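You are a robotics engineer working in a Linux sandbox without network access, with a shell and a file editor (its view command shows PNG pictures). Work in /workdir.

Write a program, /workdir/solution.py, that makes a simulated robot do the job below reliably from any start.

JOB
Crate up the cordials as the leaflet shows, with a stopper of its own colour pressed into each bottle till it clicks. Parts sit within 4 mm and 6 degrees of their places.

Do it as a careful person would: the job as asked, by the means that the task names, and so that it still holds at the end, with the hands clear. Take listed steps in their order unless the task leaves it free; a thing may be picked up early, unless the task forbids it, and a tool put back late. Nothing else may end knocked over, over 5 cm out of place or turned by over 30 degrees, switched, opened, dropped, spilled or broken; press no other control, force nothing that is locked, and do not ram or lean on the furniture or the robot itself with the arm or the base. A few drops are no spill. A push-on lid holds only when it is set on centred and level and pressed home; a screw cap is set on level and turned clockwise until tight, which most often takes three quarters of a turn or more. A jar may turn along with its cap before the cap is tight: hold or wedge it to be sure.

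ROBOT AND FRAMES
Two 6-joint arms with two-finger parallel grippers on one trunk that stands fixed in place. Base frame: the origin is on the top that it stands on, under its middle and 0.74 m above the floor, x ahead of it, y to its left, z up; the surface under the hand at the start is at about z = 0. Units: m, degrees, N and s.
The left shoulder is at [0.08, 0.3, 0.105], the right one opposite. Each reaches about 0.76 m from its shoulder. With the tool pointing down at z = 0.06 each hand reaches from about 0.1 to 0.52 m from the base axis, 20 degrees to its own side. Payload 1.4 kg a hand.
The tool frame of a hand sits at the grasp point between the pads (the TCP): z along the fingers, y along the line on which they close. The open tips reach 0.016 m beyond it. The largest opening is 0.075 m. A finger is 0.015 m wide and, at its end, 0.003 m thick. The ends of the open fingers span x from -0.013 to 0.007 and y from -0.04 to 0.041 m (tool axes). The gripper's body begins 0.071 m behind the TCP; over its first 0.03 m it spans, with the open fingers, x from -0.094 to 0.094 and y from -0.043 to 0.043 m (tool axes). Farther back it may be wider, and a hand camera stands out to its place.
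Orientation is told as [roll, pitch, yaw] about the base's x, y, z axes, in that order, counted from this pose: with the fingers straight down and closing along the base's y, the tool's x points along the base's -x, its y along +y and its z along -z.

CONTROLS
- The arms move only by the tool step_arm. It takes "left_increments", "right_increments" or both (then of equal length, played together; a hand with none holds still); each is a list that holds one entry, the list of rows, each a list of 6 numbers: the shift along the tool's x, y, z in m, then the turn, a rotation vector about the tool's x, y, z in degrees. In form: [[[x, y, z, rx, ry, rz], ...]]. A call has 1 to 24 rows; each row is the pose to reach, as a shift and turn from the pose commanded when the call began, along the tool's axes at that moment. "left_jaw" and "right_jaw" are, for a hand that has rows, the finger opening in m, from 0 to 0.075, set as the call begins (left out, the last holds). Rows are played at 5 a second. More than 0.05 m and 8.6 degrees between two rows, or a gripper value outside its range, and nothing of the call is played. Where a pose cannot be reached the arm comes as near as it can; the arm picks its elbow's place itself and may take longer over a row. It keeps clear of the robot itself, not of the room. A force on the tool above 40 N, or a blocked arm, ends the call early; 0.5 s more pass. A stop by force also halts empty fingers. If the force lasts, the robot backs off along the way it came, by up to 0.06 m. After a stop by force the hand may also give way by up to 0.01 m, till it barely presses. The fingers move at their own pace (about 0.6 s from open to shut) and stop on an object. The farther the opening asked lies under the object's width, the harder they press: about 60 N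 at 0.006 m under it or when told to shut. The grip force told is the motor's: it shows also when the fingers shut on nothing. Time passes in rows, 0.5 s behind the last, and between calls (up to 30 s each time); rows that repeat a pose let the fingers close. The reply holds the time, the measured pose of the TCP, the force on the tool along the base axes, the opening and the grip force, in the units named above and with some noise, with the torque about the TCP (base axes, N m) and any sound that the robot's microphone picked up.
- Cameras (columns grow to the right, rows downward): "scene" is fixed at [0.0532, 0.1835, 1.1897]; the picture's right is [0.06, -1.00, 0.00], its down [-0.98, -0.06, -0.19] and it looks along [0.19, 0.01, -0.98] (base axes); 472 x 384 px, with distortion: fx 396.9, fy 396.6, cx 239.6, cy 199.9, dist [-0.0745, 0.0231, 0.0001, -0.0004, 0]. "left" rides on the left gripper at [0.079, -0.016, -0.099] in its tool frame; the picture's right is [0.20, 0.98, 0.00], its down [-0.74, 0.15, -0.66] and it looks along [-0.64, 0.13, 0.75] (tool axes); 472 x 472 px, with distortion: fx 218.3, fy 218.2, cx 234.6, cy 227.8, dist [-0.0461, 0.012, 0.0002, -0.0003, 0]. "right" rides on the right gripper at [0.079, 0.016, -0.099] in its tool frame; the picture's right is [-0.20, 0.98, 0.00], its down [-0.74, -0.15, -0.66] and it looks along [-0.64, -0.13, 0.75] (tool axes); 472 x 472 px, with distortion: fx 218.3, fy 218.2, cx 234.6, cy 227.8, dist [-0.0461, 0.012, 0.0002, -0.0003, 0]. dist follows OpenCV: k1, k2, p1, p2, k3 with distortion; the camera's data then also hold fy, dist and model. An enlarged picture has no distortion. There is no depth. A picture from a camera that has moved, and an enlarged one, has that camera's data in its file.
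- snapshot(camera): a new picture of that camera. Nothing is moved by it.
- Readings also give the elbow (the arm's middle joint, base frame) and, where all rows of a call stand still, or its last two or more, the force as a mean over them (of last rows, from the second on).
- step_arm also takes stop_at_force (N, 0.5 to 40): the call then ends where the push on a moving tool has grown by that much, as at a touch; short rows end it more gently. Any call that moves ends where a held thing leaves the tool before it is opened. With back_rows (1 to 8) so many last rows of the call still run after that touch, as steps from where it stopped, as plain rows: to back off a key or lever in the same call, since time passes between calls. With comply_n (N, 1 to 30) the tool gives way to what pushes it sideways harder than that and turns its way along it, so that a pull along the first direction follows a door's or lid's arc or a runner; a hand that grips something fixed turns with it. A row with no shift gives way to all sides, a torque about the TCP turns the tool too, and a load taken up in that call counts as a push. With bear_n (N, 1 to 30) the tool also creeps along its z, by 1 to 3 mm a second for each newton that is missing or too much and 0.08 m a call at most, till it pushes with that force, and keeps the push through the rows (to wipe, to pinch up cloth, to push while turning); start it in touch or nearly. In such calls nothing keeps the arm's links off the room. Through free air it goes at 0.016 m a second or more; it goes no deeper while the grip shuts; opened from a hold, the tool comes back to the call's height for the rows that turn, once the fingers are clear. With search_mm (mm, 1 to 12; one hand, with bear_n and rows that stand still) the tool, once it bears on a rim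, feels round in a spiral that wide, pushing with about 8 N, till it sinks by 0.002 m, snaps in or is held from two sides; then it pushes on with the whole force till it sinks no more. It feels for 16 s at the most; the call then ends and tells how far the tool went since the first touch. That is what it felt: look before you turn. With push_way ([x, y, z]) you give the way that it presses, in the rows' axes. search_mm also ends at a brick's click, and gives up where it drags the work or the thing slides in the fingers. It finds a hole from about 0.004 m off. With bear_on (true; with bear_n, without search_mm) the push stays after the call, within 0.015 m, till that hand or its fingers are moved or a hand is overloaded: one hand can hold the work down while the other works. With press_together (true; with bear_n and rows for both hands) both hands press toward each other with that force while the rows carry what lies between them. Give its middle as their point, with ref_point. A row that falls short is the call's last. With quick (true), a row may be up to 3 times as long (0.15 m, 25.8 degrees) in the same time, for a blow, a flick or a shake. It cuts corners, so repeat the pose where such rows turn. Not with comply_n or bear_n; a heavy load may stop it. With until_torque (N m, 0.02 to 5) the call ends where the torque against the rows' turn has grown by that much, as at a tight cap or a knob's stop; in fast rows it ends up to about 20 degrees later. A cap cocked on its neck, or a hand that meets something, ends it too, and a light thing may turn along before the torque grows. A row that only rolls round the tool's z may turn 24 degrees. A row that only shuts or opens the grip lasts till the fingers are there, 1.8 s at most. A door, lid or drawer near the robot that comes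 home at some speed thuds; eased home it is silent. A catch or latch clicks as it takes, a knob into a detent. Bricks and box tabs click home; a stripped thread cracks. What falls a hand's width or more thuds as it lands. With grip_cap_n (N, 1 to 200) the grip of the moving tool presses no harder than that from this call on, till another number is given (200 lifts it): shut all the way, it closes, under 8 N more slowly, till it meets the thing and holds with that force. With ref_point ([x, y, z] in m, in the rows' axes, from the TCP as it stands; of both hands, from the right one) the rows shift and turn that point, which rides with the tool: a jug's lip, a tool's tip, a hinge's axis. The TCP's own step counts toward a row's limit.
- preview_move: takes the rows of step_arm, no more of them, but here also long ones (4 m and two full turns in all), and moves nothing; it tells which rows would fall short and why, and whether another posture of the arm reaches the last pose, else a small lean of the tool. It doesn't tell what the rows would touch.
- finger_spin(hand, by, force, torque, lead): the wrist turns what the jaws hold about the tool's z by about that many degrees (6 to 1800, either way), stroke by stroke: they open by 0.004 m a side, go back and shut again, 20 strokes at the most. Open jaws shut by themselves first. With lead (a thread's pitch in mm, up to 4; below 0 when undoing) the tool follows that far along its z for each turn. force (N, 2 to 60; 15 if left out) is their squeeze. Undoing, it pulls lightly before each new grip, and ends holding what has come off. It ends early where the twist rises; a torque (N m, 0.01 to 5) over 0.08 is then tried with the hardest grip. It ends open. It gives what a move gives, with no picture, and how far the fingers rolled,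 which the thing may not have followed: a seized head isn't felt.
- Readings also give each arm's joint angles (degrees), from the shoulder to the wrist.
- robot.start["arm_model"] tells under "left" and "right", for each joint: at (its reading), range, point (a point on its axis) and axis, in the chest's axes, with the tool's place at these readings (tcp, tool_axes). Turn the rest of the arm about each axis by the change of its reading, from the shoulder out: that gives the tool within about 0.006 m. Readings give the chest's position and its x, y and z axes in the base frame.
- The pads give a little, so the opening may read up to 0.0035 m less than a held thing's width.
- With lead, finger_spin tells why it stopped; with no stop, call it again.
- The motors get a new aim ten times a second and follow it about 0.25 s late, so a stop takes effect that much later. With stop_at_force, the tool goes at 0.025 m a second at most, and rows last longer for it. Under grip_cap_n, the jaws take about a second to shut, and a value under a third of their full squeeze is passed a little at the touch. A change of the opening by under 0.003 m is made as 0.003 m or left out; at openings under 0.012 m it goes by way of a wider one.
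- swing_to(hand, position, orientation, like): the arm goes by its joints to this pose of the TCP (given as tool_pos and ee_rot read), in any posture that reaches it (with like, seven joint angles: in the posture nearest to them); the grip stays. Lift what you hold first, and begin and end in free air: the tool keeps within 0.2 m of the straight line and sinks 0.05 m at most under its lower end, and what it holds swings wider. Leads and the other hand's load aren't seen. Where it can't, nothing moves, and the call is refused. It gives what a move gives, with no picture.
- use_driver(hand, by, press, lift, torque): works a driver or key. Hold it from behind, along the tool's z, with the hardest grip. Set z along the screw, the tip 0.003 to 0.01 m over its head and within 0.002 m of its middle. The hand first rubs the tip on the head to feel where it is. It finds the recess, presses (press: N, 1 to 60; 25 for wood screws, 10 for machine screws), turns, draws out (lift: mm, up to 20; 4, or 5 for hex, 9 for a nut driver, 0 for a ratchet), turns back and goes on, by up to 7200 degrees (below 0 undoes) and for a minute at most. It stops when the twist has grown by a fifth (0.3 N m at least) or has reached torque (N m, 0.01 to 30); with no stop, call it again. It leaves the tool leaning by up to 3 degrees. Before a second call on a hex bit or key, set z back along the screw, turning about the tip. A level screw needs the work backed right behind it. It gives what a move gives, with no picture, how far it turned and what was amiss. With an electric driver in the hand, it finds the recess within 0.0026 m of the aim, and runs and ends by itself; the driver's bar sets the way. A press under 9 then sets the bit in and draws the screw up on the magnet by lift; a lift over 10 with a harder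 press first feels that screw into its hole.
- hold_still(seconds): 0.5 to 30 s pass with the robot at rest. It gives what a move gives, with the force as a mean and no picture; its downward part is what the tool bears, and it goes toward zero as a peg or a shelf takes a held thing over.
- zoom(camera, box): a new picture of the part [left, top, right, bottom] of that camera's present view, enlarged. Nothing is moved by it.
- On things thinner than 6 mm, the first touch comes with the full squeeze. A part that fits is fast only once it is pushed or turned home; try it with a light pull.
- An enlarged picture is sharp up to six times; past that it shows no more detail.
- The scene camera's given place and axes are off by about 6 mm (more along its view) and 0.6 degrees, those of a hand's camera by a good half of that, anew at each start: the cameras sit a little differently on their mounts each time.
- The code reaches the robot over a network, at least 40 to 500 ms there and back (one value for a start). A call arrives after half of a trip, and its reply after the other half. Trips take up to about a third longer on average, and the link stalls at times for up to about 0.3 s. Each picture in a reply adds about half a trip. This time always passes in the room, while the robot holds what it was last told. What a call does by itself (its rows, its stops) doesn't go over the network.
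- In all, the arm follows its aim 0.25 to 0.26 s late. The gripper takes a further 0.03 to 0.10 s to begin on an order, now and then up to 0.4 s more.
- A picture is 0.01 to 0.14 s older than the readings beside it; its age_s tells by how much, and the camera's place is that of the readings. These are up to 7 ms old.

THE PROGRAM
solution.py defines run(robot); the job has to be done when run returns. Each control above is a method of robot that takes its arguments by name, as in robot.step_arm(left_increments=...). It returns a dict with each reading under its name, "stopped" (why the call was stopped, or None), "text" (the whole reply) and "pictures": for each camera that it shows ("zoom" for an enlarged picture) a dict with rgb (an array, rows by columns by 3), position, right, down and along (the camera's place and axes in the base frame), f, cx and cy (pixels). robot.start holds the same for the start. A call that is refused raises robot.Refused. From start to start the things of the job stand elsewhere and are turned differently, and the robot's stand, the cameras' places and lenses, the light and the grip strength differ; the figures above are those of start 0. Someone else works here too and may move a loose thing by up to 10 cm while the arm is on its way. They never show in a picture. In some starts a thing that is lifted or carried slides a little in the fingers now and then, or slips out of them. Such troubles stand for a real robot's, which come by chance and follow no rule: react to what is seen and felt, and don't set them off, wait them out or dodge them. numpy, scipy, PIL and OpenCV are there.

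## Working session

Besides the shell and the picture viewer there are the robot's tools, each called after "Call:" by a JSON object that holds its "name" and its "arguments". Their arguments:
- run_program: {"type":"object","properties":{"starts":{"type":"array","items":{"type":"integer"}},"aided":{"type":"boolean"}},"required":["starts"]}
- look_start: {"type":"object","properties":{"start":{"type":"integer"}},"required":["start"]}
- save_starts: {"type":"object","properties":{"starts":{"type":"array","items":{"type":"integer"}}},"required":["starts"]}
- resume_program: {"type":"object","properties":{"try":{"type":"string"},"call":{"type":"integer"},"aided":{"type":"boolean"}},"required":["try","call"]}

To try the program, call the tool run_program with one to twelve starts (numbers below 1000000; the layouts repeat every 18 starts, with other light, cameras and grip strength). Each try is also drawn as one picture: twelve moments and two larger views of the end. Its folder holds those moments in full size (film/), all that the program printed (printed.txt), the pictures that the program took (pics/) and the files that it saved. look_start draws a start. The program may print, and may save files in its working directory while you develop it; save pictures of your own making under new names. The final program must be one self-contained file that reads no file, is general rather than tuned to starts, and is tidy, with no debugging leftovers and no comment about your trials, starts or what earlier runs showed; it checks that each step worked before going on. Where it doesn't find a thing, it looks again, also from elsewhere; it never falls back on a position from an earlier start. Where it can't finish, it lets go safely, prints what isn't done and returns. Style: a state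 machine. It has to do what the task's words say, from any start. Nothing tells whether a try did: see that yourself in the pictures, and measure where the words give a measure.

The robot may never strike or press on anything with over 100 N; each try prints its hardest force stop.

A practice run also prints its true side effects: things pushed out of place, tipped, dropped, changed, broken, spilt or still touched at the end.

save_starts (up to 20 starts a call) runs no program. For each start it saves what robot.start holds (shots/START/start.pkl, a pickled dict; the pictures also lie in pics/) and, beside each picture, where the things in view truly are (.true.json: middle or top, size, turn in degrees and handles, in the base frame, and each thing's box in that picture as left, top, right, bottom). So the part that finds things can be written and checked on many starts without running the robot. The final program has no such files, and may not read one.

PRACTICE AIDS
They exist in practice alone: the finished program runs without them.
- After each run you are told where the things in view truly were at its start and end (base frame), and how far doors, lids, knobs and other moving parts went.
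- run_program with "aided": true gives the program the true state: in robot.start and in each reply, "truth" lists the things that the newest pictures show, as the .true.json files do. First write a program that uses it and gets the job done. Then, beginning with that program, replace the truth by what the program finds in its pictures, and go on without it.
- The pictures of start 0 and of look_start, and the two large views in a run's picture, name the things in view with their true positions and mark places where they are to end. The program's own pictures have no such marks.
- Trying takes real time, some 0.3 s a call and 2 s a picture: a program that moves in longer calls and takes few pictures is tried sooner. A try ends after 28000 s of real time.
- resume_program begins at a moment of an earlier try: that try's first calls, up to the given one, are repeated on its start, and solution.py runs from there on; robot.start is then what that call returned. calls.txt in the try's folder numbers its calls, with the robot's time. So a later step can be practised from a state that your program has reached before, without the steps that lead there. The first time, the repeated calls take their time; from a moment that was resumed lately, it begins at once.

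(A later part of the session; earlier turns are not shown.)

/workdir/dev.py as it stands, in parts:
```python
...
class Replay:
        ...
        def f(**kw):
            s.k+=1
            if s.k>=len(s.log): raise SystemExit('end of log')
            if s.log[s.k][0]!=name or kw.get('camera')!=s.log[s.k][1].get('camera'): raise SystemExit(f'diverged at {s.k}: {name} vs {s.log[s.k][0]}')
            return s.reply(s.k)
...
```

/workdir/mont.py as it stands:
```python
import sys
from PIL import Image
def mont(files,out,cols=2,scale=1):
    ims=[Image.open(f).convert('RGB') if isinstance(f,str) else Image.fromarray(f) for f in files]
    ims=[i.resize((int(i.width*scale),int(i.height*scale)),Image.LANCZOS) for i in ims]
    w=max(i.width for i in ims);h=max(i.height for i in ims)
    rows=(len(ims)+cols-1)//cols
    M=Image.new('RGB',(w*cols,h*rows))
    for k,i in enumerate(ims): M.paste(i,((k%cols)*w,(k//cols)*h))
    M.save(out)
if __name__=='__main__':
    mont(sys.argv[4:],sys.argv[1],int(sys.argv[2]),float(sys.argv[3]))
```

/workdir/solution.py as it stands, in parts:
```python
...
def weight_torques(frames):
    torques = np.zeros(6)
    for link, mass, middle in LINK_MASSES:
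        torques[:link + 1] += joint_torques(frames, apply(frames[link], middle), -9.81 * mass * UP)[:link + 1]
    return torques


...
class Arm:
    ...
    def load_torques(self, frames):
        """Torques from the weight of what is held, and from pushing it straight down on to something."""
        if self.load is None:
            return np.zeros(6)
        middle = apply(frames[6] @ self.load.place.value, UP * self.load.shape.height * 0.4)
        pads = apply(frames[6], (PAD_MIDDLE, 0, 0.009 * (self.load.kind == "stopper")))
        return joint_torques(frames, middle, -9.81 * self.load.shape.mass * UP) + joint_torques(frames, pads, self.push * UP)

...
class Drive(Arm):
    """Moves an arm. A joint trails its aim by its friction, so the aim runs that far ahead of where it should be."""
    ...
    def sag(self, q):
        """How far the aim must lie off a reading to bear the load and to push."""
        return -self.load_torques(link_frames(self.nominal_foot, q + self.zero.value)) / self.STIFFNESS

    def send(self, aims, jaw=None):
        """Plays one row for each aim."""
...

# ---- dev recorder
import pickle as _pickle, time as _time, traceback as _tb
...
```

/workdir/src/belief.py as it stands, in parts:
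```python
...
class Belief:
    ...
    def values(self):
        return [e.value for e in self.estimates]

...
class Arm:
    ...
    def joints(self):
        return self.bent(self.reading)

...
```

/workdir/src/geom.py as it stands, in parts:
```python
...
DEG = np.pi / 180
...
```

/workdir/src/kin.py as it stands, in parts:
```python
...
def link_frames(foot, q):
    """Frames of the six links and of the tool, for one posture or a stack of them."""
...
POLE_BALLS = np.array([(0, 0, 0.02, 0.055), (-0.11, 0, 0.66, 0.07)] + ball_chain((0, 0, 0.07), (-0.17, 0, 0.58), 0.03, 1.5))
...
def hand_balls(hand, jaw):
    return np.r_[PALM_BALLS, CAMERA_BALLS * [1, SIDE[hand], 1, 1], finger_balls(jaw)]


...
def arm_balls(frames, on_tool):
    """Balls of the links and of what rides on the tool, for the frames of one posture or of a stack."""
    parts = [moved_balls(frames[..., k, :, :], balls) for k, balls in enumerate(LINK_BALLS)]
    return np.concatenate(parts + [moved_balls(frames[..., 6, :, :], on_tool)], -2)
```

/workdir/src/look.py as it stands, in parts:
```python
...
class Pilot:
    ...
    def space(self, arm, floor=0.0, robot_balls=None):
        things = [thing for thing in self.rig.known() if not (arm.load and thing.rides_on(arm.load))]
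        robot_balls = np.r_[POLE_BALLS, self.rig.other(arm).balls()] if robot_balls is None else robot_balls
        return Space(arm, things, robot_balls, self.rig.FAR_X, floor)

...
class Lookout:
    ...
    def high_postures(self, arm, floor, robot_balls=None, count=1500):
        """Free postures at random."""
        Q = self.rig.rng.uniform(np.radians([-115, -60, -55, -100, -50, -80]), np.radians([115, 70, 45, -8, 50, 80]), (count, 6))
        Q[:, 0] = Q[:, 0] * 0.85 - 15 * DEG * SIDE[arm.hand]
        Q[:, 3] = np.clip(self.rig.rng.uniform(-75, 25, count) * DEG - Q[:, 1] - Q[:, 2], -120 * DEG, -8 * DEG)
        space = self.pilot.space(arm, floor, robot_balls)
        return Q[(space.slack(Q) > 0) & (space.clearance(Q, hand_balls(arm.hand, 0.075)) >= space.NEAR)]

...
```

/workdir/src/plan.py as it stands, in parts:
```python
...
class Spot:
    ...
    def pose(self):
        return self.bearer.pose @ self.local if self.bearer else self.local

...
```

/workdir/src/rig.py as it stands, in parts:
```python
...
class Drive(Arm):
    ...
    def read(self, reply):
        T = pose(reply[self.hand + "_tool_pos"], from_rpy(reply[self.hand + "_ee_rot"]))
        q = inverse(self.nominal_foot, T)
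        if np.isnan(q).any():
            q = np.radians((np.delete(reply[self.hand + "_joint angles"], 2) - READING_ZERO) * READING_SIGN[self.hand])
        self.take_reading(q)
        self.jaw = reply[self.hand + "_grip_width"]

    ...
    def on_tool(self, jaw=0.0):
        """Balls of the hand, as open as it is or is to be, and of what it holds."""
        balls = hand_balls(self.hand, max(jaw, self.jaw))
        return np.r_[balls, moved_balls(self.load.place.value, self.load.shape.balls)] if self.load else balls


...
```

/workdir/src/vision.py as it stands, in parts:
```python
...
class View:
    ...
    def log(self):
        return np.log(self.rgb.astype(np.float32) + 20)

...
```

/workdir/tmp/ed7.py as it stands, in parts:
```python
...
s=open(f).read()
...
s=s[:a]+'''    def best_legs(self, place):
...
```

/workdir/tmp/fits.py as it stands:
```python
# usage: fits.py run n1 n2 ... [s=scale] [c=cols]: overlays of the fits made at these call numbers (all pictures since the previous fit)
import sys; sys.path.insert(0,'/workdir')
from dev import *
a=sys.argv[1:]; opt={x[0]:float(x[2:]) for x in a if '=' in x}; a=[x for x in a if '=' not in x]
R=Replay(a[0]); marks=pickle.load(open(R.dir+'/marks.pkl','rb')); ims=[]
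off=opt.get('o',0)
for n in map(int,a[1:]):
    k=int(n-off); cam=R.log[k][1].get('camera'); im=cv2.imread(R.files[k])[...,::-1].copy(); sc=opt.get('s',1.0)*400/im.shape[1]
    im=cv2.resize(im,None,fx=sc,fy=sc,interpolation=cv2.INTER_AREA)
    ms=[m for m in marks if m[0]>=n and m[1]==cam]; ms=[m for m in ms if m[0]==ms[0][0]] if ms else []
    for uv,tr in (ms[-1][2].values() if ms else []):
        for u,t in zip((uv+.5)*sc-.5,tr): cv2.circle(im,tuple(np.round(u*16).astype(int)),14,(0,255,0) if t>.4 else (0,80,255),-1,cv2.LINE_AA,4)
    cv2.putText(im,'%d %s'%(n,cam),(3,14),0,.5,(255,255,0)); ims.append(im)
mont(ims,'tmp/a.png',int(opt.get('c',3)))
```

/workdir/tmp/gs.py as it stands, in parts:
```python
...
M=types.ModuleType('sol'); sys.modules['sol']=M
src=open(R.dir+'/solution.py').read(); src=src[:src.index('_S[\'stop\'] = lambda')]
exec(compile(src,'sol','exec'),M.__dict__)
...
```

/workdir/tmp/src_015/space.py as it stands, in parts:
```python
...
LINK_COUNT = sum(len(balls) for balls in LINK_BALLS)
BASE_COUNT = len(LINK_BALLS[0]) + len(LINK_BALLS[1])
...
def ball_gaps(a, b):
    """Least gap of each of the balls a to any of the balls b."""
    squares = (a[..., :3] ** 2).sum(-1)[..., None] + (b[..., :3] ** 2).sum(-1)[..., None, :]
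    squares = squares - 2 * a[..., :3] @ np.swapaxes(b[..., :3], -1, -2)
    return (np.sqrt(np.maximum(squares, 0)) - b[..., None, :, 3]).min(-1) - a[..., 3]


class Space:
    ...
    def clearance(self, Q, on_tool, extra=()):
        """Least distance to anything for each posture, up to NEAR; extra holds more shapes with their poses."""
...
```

```bash
cd /workdir; grep -v -E "THING|FOUND" runs/017_start19/log.txt | tail -32 | cut -c1-5,12-170 | sed 's/  */ /g' | head -14; cat src/space.py
```

```text
 108 TROUBLE the right arm finds no room
 108 RECOVER
 109 CHOOSE
 109 APPROACH crate [545.2 12.2 37. ] left lean 0 [91.5 28. 74. ] price 0.5 to [519.1 38.3 -0. ]
 109 TROUBLE the right arm finds no room
 109 RECOVER
 110 CHOOSE
 110 APPROACH crate [545.2 12.2 37. ] left lean 0 [91.5 28. 74. ] price 0.5 to [519.1 38.3 -0. ]
 110 TROUBLE the right arm finds no room
 110 RECOVER
 111 CHOOSE
 111 APPROACH crate [545.2 12.2 37. ] left lean 0 [91.5 28. 74. ] price 0.5 to [519.1 38.3 -0. ]
 111 TROUBLE the right arm finds no room
 111 RECOVER
from vision import *

# ---------------------------------------------------------------- free space and routes

LEVERS = np.array([0.55, 0.55, 0.45, 0.27, 0.22, 0.16])
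LINK_COUNT = sum(len(balls) for balls in LINK_BALLS)
BASE_COUNT = len(LINK_BALLS[0]) + len(LINK_BALLS[1])


def travel(change):
    """Roughly how far the hand goes for a change of the joint angles."""
    return norm(change * LEVERS)


def ball_gaps(a, b):
    """Least gap of each of the balls a to any of the balls b."""
    squares = (a[..., :3] ** 2).sum(-1)[..., None] + (b[..., :3] ** 2).sum(-1)[..., None, :]
    squares = squares - 2 * a[..., :3] @ np.swapaxes(b[..., :3], -1, -2)
    return (np.sqrt(np.maximum(squares, 0)) - b[..., None, :, 3]).min(-1) - a[..., 3]


class Space:
    """Where one arm can go among the things and the rest of the robot. Postures are true joint angles."""
    NEAR, LINK_SLACK, ROBOT_SLACK, WRIST_AHEAD = 0.03, 0.005, 0.01, 0.06

    def __init__(self, arm, things, robot_balls, far_x, floor=0.0):
        self.foot, self.robot_balls, self.far_x, self.floor = arm.foot.value, robot_balls, far_x, floor
        error = arm.joints - arm.reading
        self.low, self.high = LOWEST + error + 1.5 * DEG, HIGHEST + error - 1.5 * DEG
        self.obstacles = [(t.shape, t.pose) for t in things]

    def solve(self, T):
        q = inverse(self.foot, T)
        return np.where(((q >= self.low) & (q <= self.high)).all(-1)[..., None], q, np.nan)

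    def slack(self, q):
        """Angle left to the nearest joint limit."""
        return np.minimum(q - self.low, self.high - q).min(-1)

    def clearance(self, Q, on_tool, extra=()):
        """Least distance to anything for each posture, up to NEAR; extra holds more shapes with their poses."""
        if len(Q) > 400:
            return np.concatenate([self.clearance(Q[k:k + 400], on_tool, extra) for k in range(0, len(Q), 400)])
        frames = link_frames(self.foot, Q)
        balls = arm_balls(frames, on_tool)
        balls[:, :LINK_COUNT, 3] += self.LINK_SLACK
        wrist_ahead = ((frames[:, 4, :3, 3] - frames[:, 0, :3, 3]) * frames[:, 0, :3, 0]).sum(1)
        least = np.minimum(wrist_ahead - self.WRIST_AHEAD, self.NEAR)
        moving = balls[:, BASE_COUNT:]
        least = np.minimum(least, (moving[..., 2] - moving[..., 3]).min(1) - self.floor)
        least = np.minimum(least, self.far_x - (moving[..., 0] + moving[..., 3]).max(1))
        bulky = balls[:, np.r_[np.ones(LINK_COUNT, bool), (on_tool[:, 3] > 0.008) | (np.arange(len(on_tool)) % 4 == 0)]]
        least = np.minimum(least, ball_gaps(bulky[:, LINK_COUNT:], balls[:, :BASE_COUNT]).min(1))
        lowest, highest = bulky[..., :3].min((0, 1)) - 0.16, bulky[..., :3].max((0, 1)) + 0.16
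        near = ((self.robot_balls[:, :3] > lowest) & (self.robot_balls[:, :3] < highest)).all(1)
        if near.any():
            least = np.minimum(least, ball_gaps(bulky, self.robot_balls[near]).min(1) - self.ROBOT_SLACK)
        owner, flat = np.repeat(np.arange(len(Q)), balls.shape[1]), balls.reshape(-1, 4)
        low = flat[:, 2] - flat[:, 3] < Leaflet.height + self.NEAR
        owner, (x, y, z, radius) = owner[low], flat[low].T.copy()
        for shape, T in self.obstacles + list(extra):
            mx, my, mz = apply(T, UP * shape.height / 2)
            near = np.flatnonzero((x - mx) ** 2 + (y - my) ** 2 + (z - mz) ** 2 < (radius + shape.radius + self.NEAR) ** 2)
            if len(near):
                local = apply(inv(T), np.c_[x[near], y[near], z[near]])
                np.minimum.at(least, owner[near], shape.distance(local) - radius[near])
        return least


class Router:
    """Finds a route between two postures (RRT-connect). It may be as tight near its ends as the ends are."""

    def __init__(self, space, on_tool, rng, upright=None, margin=0.018):
        self.space, self.on_tool, self.rng, self.upright, self.margin = space, on_tool, rng, upright, margin

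    def free(self, Q):
        tool = forward(self.space.foot, Q)
        needed = np.full(len(Q), self.margin)
        for place, room in self.ends:
            needed = np.minimum(needed, room - 0.001 + 0.2 * np.maximum(norm(tool[:, :3, 3] - place) - 0.005, 0))
        free = self.space.clearance(Q, self.on_tool) >= needed
        return free if self.upright is None else free & (tool[:, 2, :3] @ self.upright > np.cos(20 * DEG))

    def advance(self, a, b):
        """The farthest free posture on the line from a to b, and whether that is b."""
        Q = np.linspace(a, b, int(travel(b - a) / 0.012) + 2)[1:]
        free = self.free(Q)
        if free.all():
            return b, True
        return (Q[free.argmin() - 2] if free.argmin() > 1 else None), False

    def waypoints(self, start, goal):
        """Free postures at random, with the tool turned much as it is at either end."""
        n, ends = 500, forward(self.space.foot, np.array([start, goal]))
        T = ends[self.rng.integers(2, size=n)]
        places = ends[0, :3, 3] + self.rng.random((n, 1)) * (ends[1, :3, 3] - ends[0, :3, 3])
        places = np.where(self.rng.random((n, 1)) < 0.5, places, T[:, :3, 3])
        places += self.rng.normal(size=(n, 3)) * self.rng.uniform(0.01, 0.14, (n, 1)) + UP * 0.04
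        T = pose(places) @ turn(2, self.rng.normal(size=n) * 0.5) @ pose(R=T[:, :3, :3])
        Q = self.space.solve(T @ turn(1, self.rng.normal(size=n) * (0.35 if self.upright is None else 0.12)))
        Q = Q[~np.isnan(Q[:, 0])]
        return Q[self.free(Q)] if len(Q) else Q

    def route(self, start, goal, effort=240):
        ends = np.array([start, goal])
        self.ends = list(zip(forward(self.space.foot, ends)[:, :3, 3], self.space.clearance(ends, self.on_tool)))
        if self.advance(start, goal)[1]:
            return ends
        trees, pool = ([[start]], [[goal]]), []
        for attempt in range(effort):
            pool = pool or list(self.waypoints(start, goal)[:60]) or [(start + goal) / 2]
            near = self.grow(trees[attempt % 2], pool.pop())
            far = self.grow(trees[1 - attempt % 2], near[-1]) if near else None
            if far and np.array_equal(far[-1], near[-1]):
                path = near + far[-2::-1]
                return self.shorten(path[::-1] if attempt % 2 else path)
        return None

    def grow(self, tree, target):
        """A tree is a list of branches, each from the root on. Returns the new branch toward the target."""
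        branch = tree[travel(np.array([b[-1] for b in tree]) - target).argmin()]
        reached = self.advance(branch[-1], target)[0]
        if reached is None:
            return None
        tree.append(branch + [reached])
        return tree[-1]

    def shorten(self, path):
        for _ in range(25):
            if len(path) < 3:
                break
            i, j = np.sort(self.rng.choice(len(path) - 1, 2, replace=False))
            a, b = (path[k] + max(0, min(1, self.rng.uniform(-0.3, 1.3))) * (path[k + 1] - path[k]) for k in (i, j))
            if self.advance(a, b)[1]:
                path = path[:i + 1] + [a, b] + path[j + 1:]
                path = [q for k, q in enumerate(path) if k == 0 or travel(q - path[k - 1]) > 1e-9]
```

```bash
cd /workdir; cat > tmp/ck.py <<'E'
import sys,os,io,zlib,glob; sys.path.insert(0,'/workdir')
from dev import *
import job as J
from job import *
np.set_printoptions(precision=3,suppress=True,linewidth=190)
class _U(pickle.Unpickler):
    def persistent_load(s,n): return getattr(J,n)
def load(run,n):
    fs=sorted(glob.glob('/workdir/runs/%s/ck/*.pkl'%run)); fn=[f for f in fs if int(f[-8:-4])<=n][-1]
    name,b=pickle.load(open(fn,'rb')); return _U(io.BytesIO(zlib.decompress(b))).load()
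E
cat > tmp/t1.py <<'E'
from ck import *
for run,n in (('017_start19',108),('017_start21',713)):
    j=load(run,n); rig=j.rig
    for a in rig.arms.values():
        sp=j.pilot.space(a)
        print(run,a.hand,(a.joints/DEG).round(),a.pose[:3,3],'clear',sp.clearance(a.joints[None],a.on_tool()),'zero',a.zero.value/DEG,'foot',a.foot.value[:3,3])
        print('  high',len(j.lookout.high_postures(a,0.18,POLE_BALLS,2500)))
E
./py tmp/t1.py; ./lg 017_start21 585 604;  ./lg 017_start21 706 713
```

```text
017_start19 left [-75.  -9.  -7.  -8.  30. -66.] [0.244 0.061 0.303] clear [0.03] zero [-1.424  0.172 -0.559  2.941  1.646 -0.484] foot [ 0.067  0.282 -0.005]
  high 530
017_start19 right [ -0. -15. -41.  -9.  -0.  -0.] [ 0.296 -0.301  0.454] clear [0.008] zero [0. 0. 0. 0. 0. 0.] foot [ 0.06 -0.3   0.  ]
  high 0
017_start21 left [-32.  27. -42. -12.  -1.  -2.] [0.433 0.065 0.229] clear [0.027] zero [-2.495  0.273 -0.483 -0.592  4.184  0.705] foot [0.066 0.29  0.001]
  high 534
017_start21 right [  5.  15. -24.  -8.  44.  36.] [ 0.401 -0.177  0.252] clear [0.03] zero [-1.229  0.437  0.696  1.154 -1.767 -1.126] foot [ 0.064 -0.302 -0.   ]
  high 562
 585 glide r miss [ 1.6 -0.2 2.2] h 1.1 push 0.1 F [2. 1. 1.] jaw 28.5 tilt 0.4
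 587 glide r miss [-1. -0.6 5.3] push 0.0 F [-4. -3. -4.] jaw 51.5 tilt 0.7
 587 VERIFY
 589 fit right stopper n55 s0.81 err[ -0.2 -13.5 0.5] tilt 0.5/0
 589 fit left stopper n54 s0.66 err[ 0.3 -13.4 -0.1] tilt 1.5/0
 589 CHOOSE
 589 APPROACH apple stopper [155.7 43.1 14.5] left lean 36 [ 0. 0. 27.] price 0.7 to [430.1 4.4 158.8]
 590 go right [ 5. 16. -25. -8. 45. 36.] miss [ 0. 0.4 -0.5]
 591 go left [-69. -22. 14. -27. -1. -1.] miss [ 1.3 1.3 -0.6]
 592 fit scene 0.72 0.58 0.36 0.27 0.38 0.54 0.44 0.47 0.43 0.41 0.60 0.82 0.61 0.64 0.33
 593 fit left 0.41 0.47 0.27 0.37 0.27 0.27 0.34 0.40 0.43 0.57 0.55
 594 go left [-69. -26. 53. -63. -1. -1.] miss [ 0.5 -0. 0.7]
 594 REACH
 595 fit left stopper n73 s0.54 err[ 3. -8.6 -0.5] tilt 0.0/0
 596 glide l miss [0.4 0.8 2.4] push 0.0 F [0. 0. 2.] jaw 51.7 tilt 0.3
 597 fit left stopper n73 s0.52 err[ 3. -9.3 -0.6] tilt 0.0/0
 598 TEXT left hand out of reach, approached as far as the arm can: row 3 (row 3: the arm would meet the robot's body; short by 0.004 m and 0.0 degrees)
 599 TROUBLE the left arm was stopped
 599 RECOVER
 601 CHOOSE
 601 APPROACH apple stopper [154. 43.7 14.4] left lean 36 [ 0. 0. 27.] price 0.7 to [430.4 3.9 158.8]
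 602 go left [-69. -22. 14. -27. -1. -1.] miss [-0.7 0.3 0.2]
 603 fit scene 0.70 0.58 0.41 0.26 0.38 0.53 0.44 0.45 0.44 0.46 0.59 0.82 0.64 0.61 0.31
 604 fit left 0.39 0.53 0.25 0.40 0.26 0.20 0.30 0.35 0.41 0.56 0.59
 706 glide l miss [ 0.9 0. -1.1] h 2.2 push 20.0 F [-1. 0. 19.] jaw 29.0 tilt 0.2
 707 TEXT heard: snap
 707 glide l miss [ 1.2 -0.2 -2.3] h 1.0 push 22.0 F [-0. 0. 22.] jaw 29.0 tilt 0.4
 707 RELEASE
 708 glide l miss [ 1.2 -0.7 0.7] h 1.7 push 0.1 F [ 0. -0. -1.] jaw 29.0 tilt 0.6
 710 glide l miss [-0.1 -0.5 2.7] push 0.0 F [-3. 3. -3.] jaw 52.0 tilt 0.4
 710 VERIFY
 712 fit left stopper n55 s0.84 err[ 3.6 -14.4 -0.9] tilt 0.3/0
 712 fit right stopper n33 s0.81 err[ 3.3 -13.6 -0.2] tilt 0.9/0
 712 CHOOSE
 712 APPROACH plum stopper [192.5 214.3 14.5] right lean 28 [ 0. 0. 26.4] price 0.5 to [369.3 -51.7 158.6]
 712 TROUBLE the left arm finds no room
 712 RECOVER
 713 CHOOSE
 713 APPROACH plum stopper [192.5 214.3 14.5] right lean 28 [ 0. 0. 26.4] price 0.5 to [369.3 -51.7 158.6]
 713 TROUBLE the left arm finds no room
 713 RECOVER
```

```bash
cd /workdir; ./lg 017_start26 568 592 | grep -v "fit scene 0\|fit right 0\|fit left 0"; ./lg 017_start21 476 485 | grep -v "fit scene 0\|fit right 0\|fit left 0"; ./lg 017_start29 262 270| grep -v "fit scene 0\|fit right 0\|fit left 0"; cat > tmp/t1.py <<'E'
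from ck import *
j=load('017_start21',590); rig=j.rig; a=rig.arms['left']; R=Replay('017_start21')
r=R.log[598][2]; print(r['text'][:600]); a.read(r); q=a.joints; print(q/DEG)
b=arm_balls(link_frames(a.nominal_foot,a.reading),hand_balls('left',0.052))
g=ball_gaps(b[LINK_COUNT:],b[:BASE_COUNT]); print('self',g.min(),b[LINK_COUNT:][g.argmin()],g.argmin())
g=ball_gaps(b[BASE_COUNT:],POLE_BALLS); print('pole',g.min(),b[BASE_COUNT:][g.argmin()])
g=ball_gaps(b[LINK_COUNT-3:LINK_COUNT],b[:BASE_COUNT]); print('wrist',g)
print(link_frames(a.nominal_foot,a.reading)[:,:3,3])
E
./py tmp/t1.py
```

```text
 569 go right [ 70. -4. -18. -8. -14. 23.] miss [ 0.8 -0.7 0. ]
 570 go left [-27. 47. -60. -38. -2. -2.] miss [1.5 0.9 6.9]
 572 fit left 
 573 go left [-27. 46. -26. -63. -2. -2.] miss [-0.5 0.5 9.2]
 573 REACH
 575 fit left stopper n73 s0.66 err[ 1.8 3. -0.1] tilt 0.0/0
 575 fit scene stopper n37 s0.64 err[ 2.2 2.9 -0.1] tilt 0.0/0
 576 glide l miss [-0.6 -0.4 2.1] push 0.0 F [-5. 3. 0.] jaw 51.9 tilt 0.2
 577 glide l miss [-0.1 -0.9 0.1] push 0.0 F [ 0. -0. 1.] jaw 51.9 tilt 0.3
 578 fit left stopper n78 s0.54 err[ 3. 2.2 -0.1] tilt 0.0/0
 578 NEG rhubarb stopper left seen 1.00 match -0.49 n78 s0.54 err[ 3. 2.2 -0.1] tilt 0.0/0
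 578 TROUBLE the rhubarb stopper is not between the fingers
 578 RECOVER
 581 CHOOSE
 581 APPROACH rhubarb stopper [589. 25.2 14.9] left lean 44 [ 0. 0. 27.5] price 1.0 to [450.5 -18.5 158.6]
 582 go left [-27. 49. -64. -36. -2. -1.] miss [ 1.7 0.3 -5.2]
 584 fit left 
 585 go left [-27. 47. -28. -62. -2. -1.] miss [ 2. -0.3 8.8]
 585 REACH
 587 fit left stopper n73 s0.65 err[ 2. 2.9 -0.1] tilt 0.0/0
 587 fit scene stopper n37 s0.68 err[ 2.2 2.9 -0.1] tilt 0.0/0
 588 glide l miss [ 0.7 -0.2 0.2] push 0.0 F [-2. 0. 0.] jaw 51.9 tilt 0.4
 589 glide l miss [-0.6 -0.5 2.5] push 0.0 F [-0. 1. 1.] jaw 51.9 tilt 0.3
 590 fit left stopper n78 s0.51 err[ 3. 3. -0.1] tilt 0.1/0
 590 NEG rhubarb stopper left seen 1.00 match -0.76 n78 s0.51 err[ 3. 3. -0.1] tilt 0.1/0
 590 TROUBLE the rhubarb stopper is not between the fingers
 590 RECOVER
 592 CHOOSE
 592 APPROACH rhubarb stopper [589. 26. 14.9] left lean 44 [ 0. 0. 27.5] price 1.0 to [450.5 -18.5 158.6]
 477 fit left 
 478 go left [-28. 39. -16. -99. -42. -9.] miss [-0.7 -0.8 -8.6]
 478 REACH
 480 fit left bottle n64 s0.73 err[ -1.9 -17.5 -0.3] tilt 0.0/0
 480 fit scene bottle n59 s0.67 err[ -1.5 -17.8 -0.3] tilt 0.0/0
 481 glide l miss [ 0.4 0.7 -5.3] push 0.0 F [ 0. 0. -2.] jaw 55.9 tilt 0.6
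 482 glide l miss [ 0.5 0.3 -2.7] push 0.0 F [ 1. -0. -2.] jaw 55.9 tilt 0.4
 483 glide l miss [-0.3 0.4 12.7] push 0.0 F [-1. 1. 0.] jaw 55.9 tilt 1.0
 484 fit left bottle n73 s0.75 err[ -2.4 -18.1 -0.3] tilt 0.0/0
 484 TROUBLE the rhubarb bottle is not between the fingers
 484 RECOVER
 262 go left [-62. 42. -49. -37. -0. 1.] miss [0.7 1.9 5.6]
 265 go left [-62. 42. -49. -37. -0. 1.] miss [-0.4 -1. 0.5]
 265 REACH
 267 fit left bottle n118 s0.55 err[ 3.9 -14.3 -0.5] tilt 0.1/0
 267 fit scene bottle n65 s0.72 err[ 4.3 -14.4 -0.5] tilt 0.1/0
 268 glide l miss [-0.5 0.4 -8. ] push 0.0 F [ 3. -6. 2.] jaw 56.1 tilt 1.1
 269 fit left bottle n114 s0.56 err[ 4.7 -14.5 -0.5] tilt 0.1/0
 269 TROUBLE the plum bottle is not between the fingers
 269 RECOVER
time_s: 1069.3
left_tool_pos: [0.1432, 0.0654, 0.0301]
left_ee_rot: [-4.3, -34.9, -68.0]
left_ft_force: [2.0, -3.2, 1.6]
left_wrist_torque: [-0.02, 0.01, -0.01]
left_grip_width: 0.0517
left_grasp_force: 0.1
left_joint angles: [67.5, -23.7, 0.0, 149.6, 19.3, 85.5, -0.4]
left_elbow: [0.027, 0.38, 0.3469]
left hand out of reach, approached as far as the arm can: row 3 (row 3: the arm would meet the robot's body; short by 0.004 m and 0.0 degrees)
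right_tool_pos: [0.4039, -0.1614, 0.2541]
right_ee_rot: [27.6, -42.8, 40.8]
right_ft_force: [4.1, 0.6, 1.7]
right_wrist_torque: [-0.03, 0.02, -0.05]
righ
[-69.831 -23.367  59.308 -70.939  -0.316   0.277]
self 0.03445528518522152 [0.084 0.186 0.07  0.02 ] 35
pole 0.06695165965981668 [0.099 0.077 0.072 0.014]
wrist [0.089 0.15  0.165]
[[0.06  0.3   0.   ]
 [0.068 0.282 0.105]
 [0.027 0.38  0.347]
 [0.117 0.164 0.252]
 [0.133 0.125 0.191]
 [0.133 0.125 0.191]
 [0.143 0.065 0.03 ]]
```

```bash
cd /workdir; cat > tmp/aims.py <<'E'
# replays a run with its own solution.py and records aim/reading at the end of each follow
import sys,os,types; sys.path.insert(0,'/workdir')
from dev import *
run=sys.argv[1]; R=Replay(run); os.makedirs('/tmp/w'+run,exist_ok=True); os.chdir('/tmp/w'+run)
M=types.ModuleType('sol'); sys.modules['sol']=M
src=open(R.dir+'/solution.py').read(); src=src[:src.index('# ---- dev recorder')]
exec(compile(src,'sol','exec'),M.__dict__)
rows=[]; send=M.Drive.send
def send2(self,aims,jaw=None):
    before=self.reading.copy(); a0=self.aim.copy()
    try: send(self,aims,jaw)
    finally:
        q=self.reading; fr=M.link_frames(self.nominal_foot,q+self.zero.value)
        rows.append(dict(n=M._S['n'],hand=self.hand,state=M._S['state'],a0=a0,aims=np.array(aims),before=before,q=q.copy(),sag=self.sag(q),way=self.way.copy(),bias=self.bias.copy(),g=M.weight_torques(fr),load=self.load.kind if self.load else None,push=self.push,lt=self.load_torques(fr)))
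M.Drive.send=send2
try: M.run(R)
except SystemExit as e: print(e)
pickle.dump(rows,open('/workdir/tmp/aims_%s.pkl'%run,'wb'))
E
time (ls runs | grep 017_ | grep -v 19 | xargs -P2 -n1 ./py tmp/aims.py 2>&1 | grep -v Trouble | tail -15)
cat > tmp/aims2.py <<'E'
import pickle,glob,numpy as np
np.set_printoptions(precision=2,suppress=True,linewidth=190)
D=np.pi/180
for f in sorted(glob.glob('tmp/aims_017*.pkl')):
    rows=pickle.load(open(f,'rb'))
    for hand in ('left','right'):
        out=[]
        for j in range(6):
            rs=[r for r in rows if r['hand']==hand and r['load'] is None and abs(r['q'][j]-r['before'][j])>1*D and len(r['aims'])>2 and (np.diff(r['aims'][:,j])*np.sign(r['q'][j]-r['before'][j])>=-1e-9).all()]
            e=np.array([r['aims'][-1][j]-r['q'][j] for r in rs])/D; w=np.sign([r['q'][j]-r['before'][j] for r in rs]); g=np.array([r['g'][j] for r in rs])
            A=np.c_[w,np.ones(len(w))]; x=np.linalg.lstsq(A,e,rcond=None)[0]; s0=np.std(e-A@x)
            if j in(1,2,3):
                A=np.c_[w,w*abs(g),np.ones(len(w)),g]; x=np.linalg.lstsq(A,e,rcond=None)[0]; out.append('%s %.2f>%.2f'%(x,s0,np.std(e-A@x)))
            else: out.append('%s %.2f'%(x,s0))
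        print(f[-6:-4],hand[0],len(rs),' | '.join(out))
E
./py tmp/aims2.py
```

```text
Not done: plum stopper, apple stopper, rhubarb stopper.
pictures 245 time 1286.1 rss 400
The crate is packed and all bottles are stoppered.
pictures 314 time 1528.7 rss 379
The crate is packed and all bottles are stoppered.
pictures 255 time 1344.3 rss 400
Not done: rhubarb stopper, apple stopper, plum stopper, plum stopper, apple stopper, rhubarb stopper.
pictures 260 time 1207.2 rss 377
The crate is packed and all bottles are stoppered.
pictures 343 time 1571.2 rss 403
20 l 22 [0.3  0.13] 0.21 | [ 0.3   0.04  0.16 -0.03] 0.20>0.15 | [-0.26  0.14 -0.34  0.05] 0.42>0.41 | [-0.09  0.57  0.08 -0.04] 0.38>0.30 | [ 0.55 -0.13] 0.21 | [ 0.37 -0.01] 0.32
20 r 25 [0.26 0.02] 0.25 | [ 0.18  0.06 -0.15  0.02] 0.39>0.36 | [ 0.63 -0.01  0.25 -0.05] 0.57>0.57 | [ 0.04  0.41 -0.23  0.11] 0.31>0.28 | [0.48 0.05] 0.22 | [ 0.35 -0.02] 0.28
21 l 20 [0.25 0.1 ] 0.19 | [ 0.29  0.06 -0.08 -0.03] 0.59>0.55 | [-0.24  0.13  2.36 -0.37] 0.79>0.75 | [-0.05  0.44 -0.54  0.21] 0.63>0.61 | [ 0.46 -0.17] 0.26 | [ 0.5  -0.05] 0.18
21 r 18 [ 0.17 -0.03] 0.14 | [ 0.16  0.07 -0.03  0.01] 0.28>0.20 | [-0.48  0.2   0.29 -0.11] 0.38>0.33 | [-0.08  0.47  0.1   0.07] 0.35>0.33 | [0.5 0.1] 0.22 | [0.38 0.04] 0.22
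24 l 28 [ 0.3  -0.08] 0.33 | [ 0.19  0.05 -0.08  0.  ] 0.28>0.24 | [-0.6   0.21  0.91 -0.18] 0.38>0.37 | [ 0.35  0.16 -0.14  0.15] 0.28>0.28 | [0.4  0.11] 0.33 | [0.24 0.08] 0.31
24 r 12 [0.33 0.14] 0.27 | [ 0.41  0.02 -0.02 -0.03] 0.24>0.22 | [-0.97  0.33  0.19 -0.06] 0.35>0.31 | [ 0.26  0.41 -0.53  0.37] 0.43>0.41 | [ 0.35 -0.06] 0.24 | [ 0.45 -0.11] 0.29
26 l 18 [0.2  0.02] 0.18 | [ 0.23  0.01 -0.05  0.03] 0.40>0.38 | [ 1.09 -0.16 -0.11  0.06] 0.50>0.50 | [ 0.63 -0.31  0.5  -0.62] 0.37>0.34 | [ 0.31 -0.08] 0.21 | [0.34 0.03] 0.13
26 r 20 [0.35 0.09] 0.22 | [ 0.03  0.08 -0.13  0.04] 0.44>0.29 | [ 0.41  0.04  0.34 -0.1 ] 0.59>0.58 | [ 0.74 -0.36 -0.09  0.13] 0.45>0.44 | [ 0.4  -0.06] 0.25 | [ 0.35 -0.05] 0.27
29 l 33 [ 0.16 -0.05] 0.28 | [ 0.18  0.04 -0.02 -0.02] 0.43>0.40 | [ 0.01  0.09  0.3  -0.02] 0.70>0.70 | [ 0.44  0.05 -0.14 -0.12] 0.50>0.49 | [0.27 0.07] 0.24 | [0.3  0.03] 0.28
29 r 26 [ 0.29 -0.04] 0.33 | [ 0.13  0.05 -0.12 -0.  ] 0.23>0.18 | [-0.52  0.2  -0.32  0.07] 0.30>0.28 | [-0.03  0.41  0.19 -0.23] 0.28>0.27 | [0.34 0.05] 0.31 | [0.34 0.02] 0.23
real	5m33.465s
user	8m24.806s
sys	0m25.127s
```

```bash
cd /workdir; cat > tmp/aims2.py <<'E'
import pickle,glob,numpy as np
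np.set_printoptions(precision=2,suppress=True,linewidth=190)
D=np.pi/180; L=np.array([0.55, 0.55, 0.45, 0.27, 0.22, 0.16])
for f in sorted(glob.glob('tmp/aims_017*.pkl')):
    rows=pickle.load(open(f,'rb'))
    for hand in ('left','right'):
        out=[]
        for j in range(6):
            rs=[r for r in rows if r['hand']==hand and r['push']==0 and r['state'] in('reach','align','lift','release','lower') and abs(r['q'][j]-r['before'][j])>.15*D and np.sign(r['q'][j]-r['before'][j])==r['way'][j] and r['load'] in(None,'stopper','short divider','long divider')]
            e=np.array([r['aims'][-1][j]-r['q'][j]-r['sag'][j] for r in rs])/D; w=np.sign([r['q'][j]-r['before'][j] for r in rs]); g=np.array([r['g'][j] for r in rs])
            if len(rs)<8: out.append('-'); continue
            A=np.c_[w,np.ones(len(w))]; x=np.linalg.lstsq(A,e,rcond=None)[0]; s0=np.std(e-A@x)
            if j in(1,2,3):
                A=np.c_[w,w*(abs(g)-[0,5,6,1.2][j]),np.ones(len(w))]; x=np.linalg.lstsq(A,e,rcond=None)[0]; out.append('%s %.2f>%.2f'%(x,s0,np.std(e-A@x)))
            else: out.append('%s %.2f'%(x,s0))
            if j==2: n=len(rs)
        print(f[-6:-4],hand[0],n,' | '.join(out))
rows=pickle.load(open('tmp/aims_017_start21.pkl','rb'))
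for r in rows:
    if 476<=r['n']<=492 and r['hand']=='left': print(r['n'],len(r['aims']),'dq',(r['q']-r['before'])[1:4]/D,'daim',(r['aims'][-1]-r['a0'])[1:4]/D,'lag',(r['aims'][-1]-r['q']-r['sag'])[1:4]/D,'bias',r['bias'][1:4]/D,r['g'][1:4])
E
./py tmp/aims2.py
```

```text
20 l 128 [0.12 0.04] 0.13 | [ 0.53 -0.01 -0.03] 0.31>0.31 | [0.61 0.26 0.07] 0.47>0.47 | [ 0.42  0.24 -0.01] 0.38>0.37 | [ 0.31 -0.09] 0.20 | [ 0.16 -0.05] 0.16
20 r 76 [0.11 0.02] 0.16 | [ 0.47  0.05 -0.08] 0.25>0.23 | [ 0.52 -0.04  0.03] 0.36>0.36 | [ 0.44  0.03 -0.1 ] 0.26>0.26 | [ 0.23 -0.03] 0.20 | [ 0.23 -0.07] 0.16
21 l 118 [0.12 0.01] 0.14 | [ 0.48  0.03 -0.36] 0.57>0.56 | [0.61 0.18 0.63] 0.94>0.93 | [ 0.41  0.23 -0.52] 0.81>0.80 | [0.26 0.01] 0.25 | [0.21 0.12] 0.28
21 r 25 [0.18 0.08] 0.06 | [0.37 0.09 0.1 ] 0.27>0.21 | [ 0.67  0.29 -0.27] 0.32>0.31 | [0.49 0.35 0.12] 0.27>0.27 | [ 0.28 -0.01] 0.20 | [ 0.29 -0.01] 0.15
24 l 157 [ 0.13 -0.08] 0.16 | [ 0.42  0.04 -0.06] 0.25>0.23 | [ 0.56 -0.02  0.04] 0.33>0.33 | [ 0.43  0.   -0.04] 0.32>0.32 | [0.25 0.04] 0.16 | [ 0.17 -0.02] 0.18
24 r 157 - | - | - | - | - | -
26 l 91 [ 0.11 -0.04] 0.10 | [0.4  0.04 0.01] 0.33>0.31 | [ 0.39 -0.18  0.06] 0.47>0.47 | [ 0.39 -0.07 -0.04] 0.37>0.36 | [0.22 0.01] 0.12 | [0.2  0.02] 0.12
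26 r 33 [0.16 0.09] 0.08 | [0.42 0.06 0.06] 0.27>0.19 | [ 0.6   0.07 -0.26] 0.33>0.33 | [ 0.39 -0.04 -0.01] 0.27>0.27 | [0.25 0.08] 0.14 | [ 0.22 -0.03] 0.16
29 l 157 [0.09 0.04] 0.09 | [ 0.31  0.06 -0.03] 0.32>0.28 | [0.55 0.06 0.08] 0.40>0.40 | [ 0.47  0.18 -0.16] 0.36>0.36 | [0.23 0.06] 0.15 | [ 0.2  -0.06] 0.14
29 r 23 [ 0.15 -0.17] 0.21 | [ 0.42  0.08 -0.14] 0.30>0.20 | [0.75 0.59 0.14] 0.34>0.34 | [ 0.47  0.36 -0.12] 0.26>0.25 | [0.19 0.1 ] 0.18 | [0.26 0.06] 0.17
478 11 dq [ -2.02  33.36 -29.66] daim [ -4.81  36.21 -30.92] lag [-0.84  0.27 -0.52] bias [0.16 0.   0.06] [11.08  6.1   1.48]
481 5 dq [ 0.06 -1.1   0.89] daim [-0.47 -1.09  1.34] lag [-0.92 -0.73  0.59] bias [-0.18 -0.07 -0.02] [11.04  6.11  1.48]
482 3 dq [-0.08 -0.56  0.65] daim [-0.16 -0.15  0.08] lag [-1.   -0.32  0.03] bias [-0.38 -0.19  0.08] [11.04  6.12  1.48]
483 12 dq [ 0.52  4.89 -6.78] daim [ 2.25  6.13 -7.99] lag [ 0.74  0.91 -1.19] bias [-0.52 -0.05 -0.15] [11.02  6.04  1.49]
485 5 dq [ 0.46 -0.92  0.6 ] daim [0. 0. 0.] lag [ 0.77  0.78 -1.08] bias [-0.17  0.22 -0.46] [11.01  6.04  1.49]
486 18 dq [  1.57 -35.47  32.96] daim [  1.5  -36.85  34.8 ] lag [ 0.71 -0.61  0.75] bias [-0.17  0.22 -0.46] [11.02  5.88  1.49]
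487 5 dq [ 1.35 -3.38  2.85] daim [ 1.87 -4.22  3.57] lag [ 1.23 -1.45  1.47] bias [ 0.1   0.01 -0.11] [11.1   5.82  1.49]
490 11 dq [ -1.28  31.32 -28.02] daim [ -4.87  35.95 -31.39] lag [-1.21  0.91 -0.67] bias [ 0.45 -0.34  0.24] [11.14  6.1   1.48]
```

```bash
cd /workdir; ./py tmp/fits.py 017_start26 574 578 590 s=0.8; cat > tmp/vd.py <<'E'
import pickle,glob,sys,numpy as np
np.set_printoptions(precision=2,suppress=True,linewidth=190)
V=[dict(v,run=f.split('/')[1]) for r in sys.argv[1:] for f in sorted(glob.glob('runs/%s*/verd.pkl'%r)) for v in pickle.load(open(f,'rb'))]
V=[v for v in V if v['state']!='search']
P=lambda x:np.percentile(x,[0,1,5,25,50]) if len(x) else ''
for name in sorted({v['name'] for v in V}):
    for lab,sel in (('wide',lambda v:v['f']<420),('zoom',lambda v:v['f']>=420)):
        vs=[v for v in V if v['name']==name and sel(v)]
        print('%-16s %s n=%4d neg=%2d zero=%3d'%(name,lab,len(vs),sum(v['v']<0 for v in vs),sum(v['v']==0 for v in vs)),'match',P([v['match'] for v in vs if v['seen']>.25]),'sup',P([v['sup'] for v in vs if v['ne']>=20]))
E
./py tmp/vd.py 017
```

```text
apple bottle     wide n= 155 neg= 0 zero= 40 match [0.47 0.5  0.72 0.84 0.88] sup [0.35 0.38 0.4  0.41 0.5 ]
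apple bottle     zoom n= 271 neg= 0 zero= 48 match [-0.16  0.1   0.19  0.34  0.66] sup [0.19 0.33 0.37 0.45 0.51]
apple stopper    wide n= 220 neg= 0 zero=132 match [0.84 0.88 0.96 1.   1.  ] sup 
apple stopper    zoom n= 382 neg= 0 zero= 38 match [0.18 0.27 0.54 0.84 0.94] sup [0.18 0.19 0.47 0.57 0.61]
crate            wide n= 241 neg= 0 zero= 67 match  sup [0.39 0.41 0.43 0.61 0.7 ]
crate            zoom n= 657 neg= 0 zero= 10 match  sup [0.2  0.45 0.53 0.64 0.72]
long divider     wide n=  36 neg= 0 zero=  0 match  sup [0.53 0.56 0.63 0.76 0.81]
long divider     zoom n=  54 neg= 0 zero=  2 match  sup [0.42 0.48 0.69 0.74 0.8 ]
plum bottle      wide n= 156 neg= 0 zero= 46 match [0.06 0.15 0.36 0.53 0.64] sup [0.12 0.24 0.42 0.45 0.53]
plum bottle      zoom n= 276 neg= 2 zero= 67 match [-0.99 -0.17  0.16  0.32  0.5 ] sup [0.26 0.29 0.31 0.37 0.48]
plum stopper     wide n= 221 neg= 0 zero=123 match [0.75 0.85 0.89 0.95 0.97] sup [0.73 0.73 0.73 0.73 0.73]
plum stopper     zoom n= 384 neg= 1 zero= 64 match [-0.22  0.13  0.43  0.85  0.93] sup [0.45 0.46 0.51 0.62 0.7 ]
rack             wide n=  40 neg= 0 zero=  0 match  sup 
rack             zoom n=  55 neg= 0 zero=  4 match  sup 
rhubarb bottle   wide n= 165 neg= 0 zero= 47 match [0.35 0.51 0.76 0.86 0.92] sup [0.43 0.43 0.47 0.51 0.59]
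rhubarb bottle   zoom n= 293 neg= 0 zero= 41 match [-0.05  0.06  0.42  0.64  0.85] sup [0.34 0.41 0.42 0.52 0.58]
rhubarb stopper  wide n= 218 neg= 0 zero=109 match [0.25 0.3  0.45 0.56 0.73] sup [0.59 0.59 0.59 0.59 0.59]
rhubarb stopper  zoom n= 408 neg= 9 zero= 72 match [-0.76 -0.54  0.24  0.6   0.81] sup [0.33 0.34 0.42 0.54 0.63]
short divider    wide n=  34 neg= 0 zero=  0 match  sup [0.68 0.68 0.69 0.75 0.83]
short divider    zoom n= 111 neg= 0 zero=  8 match  sup [0.65 0.66 0.71 0.78 0.81]
```

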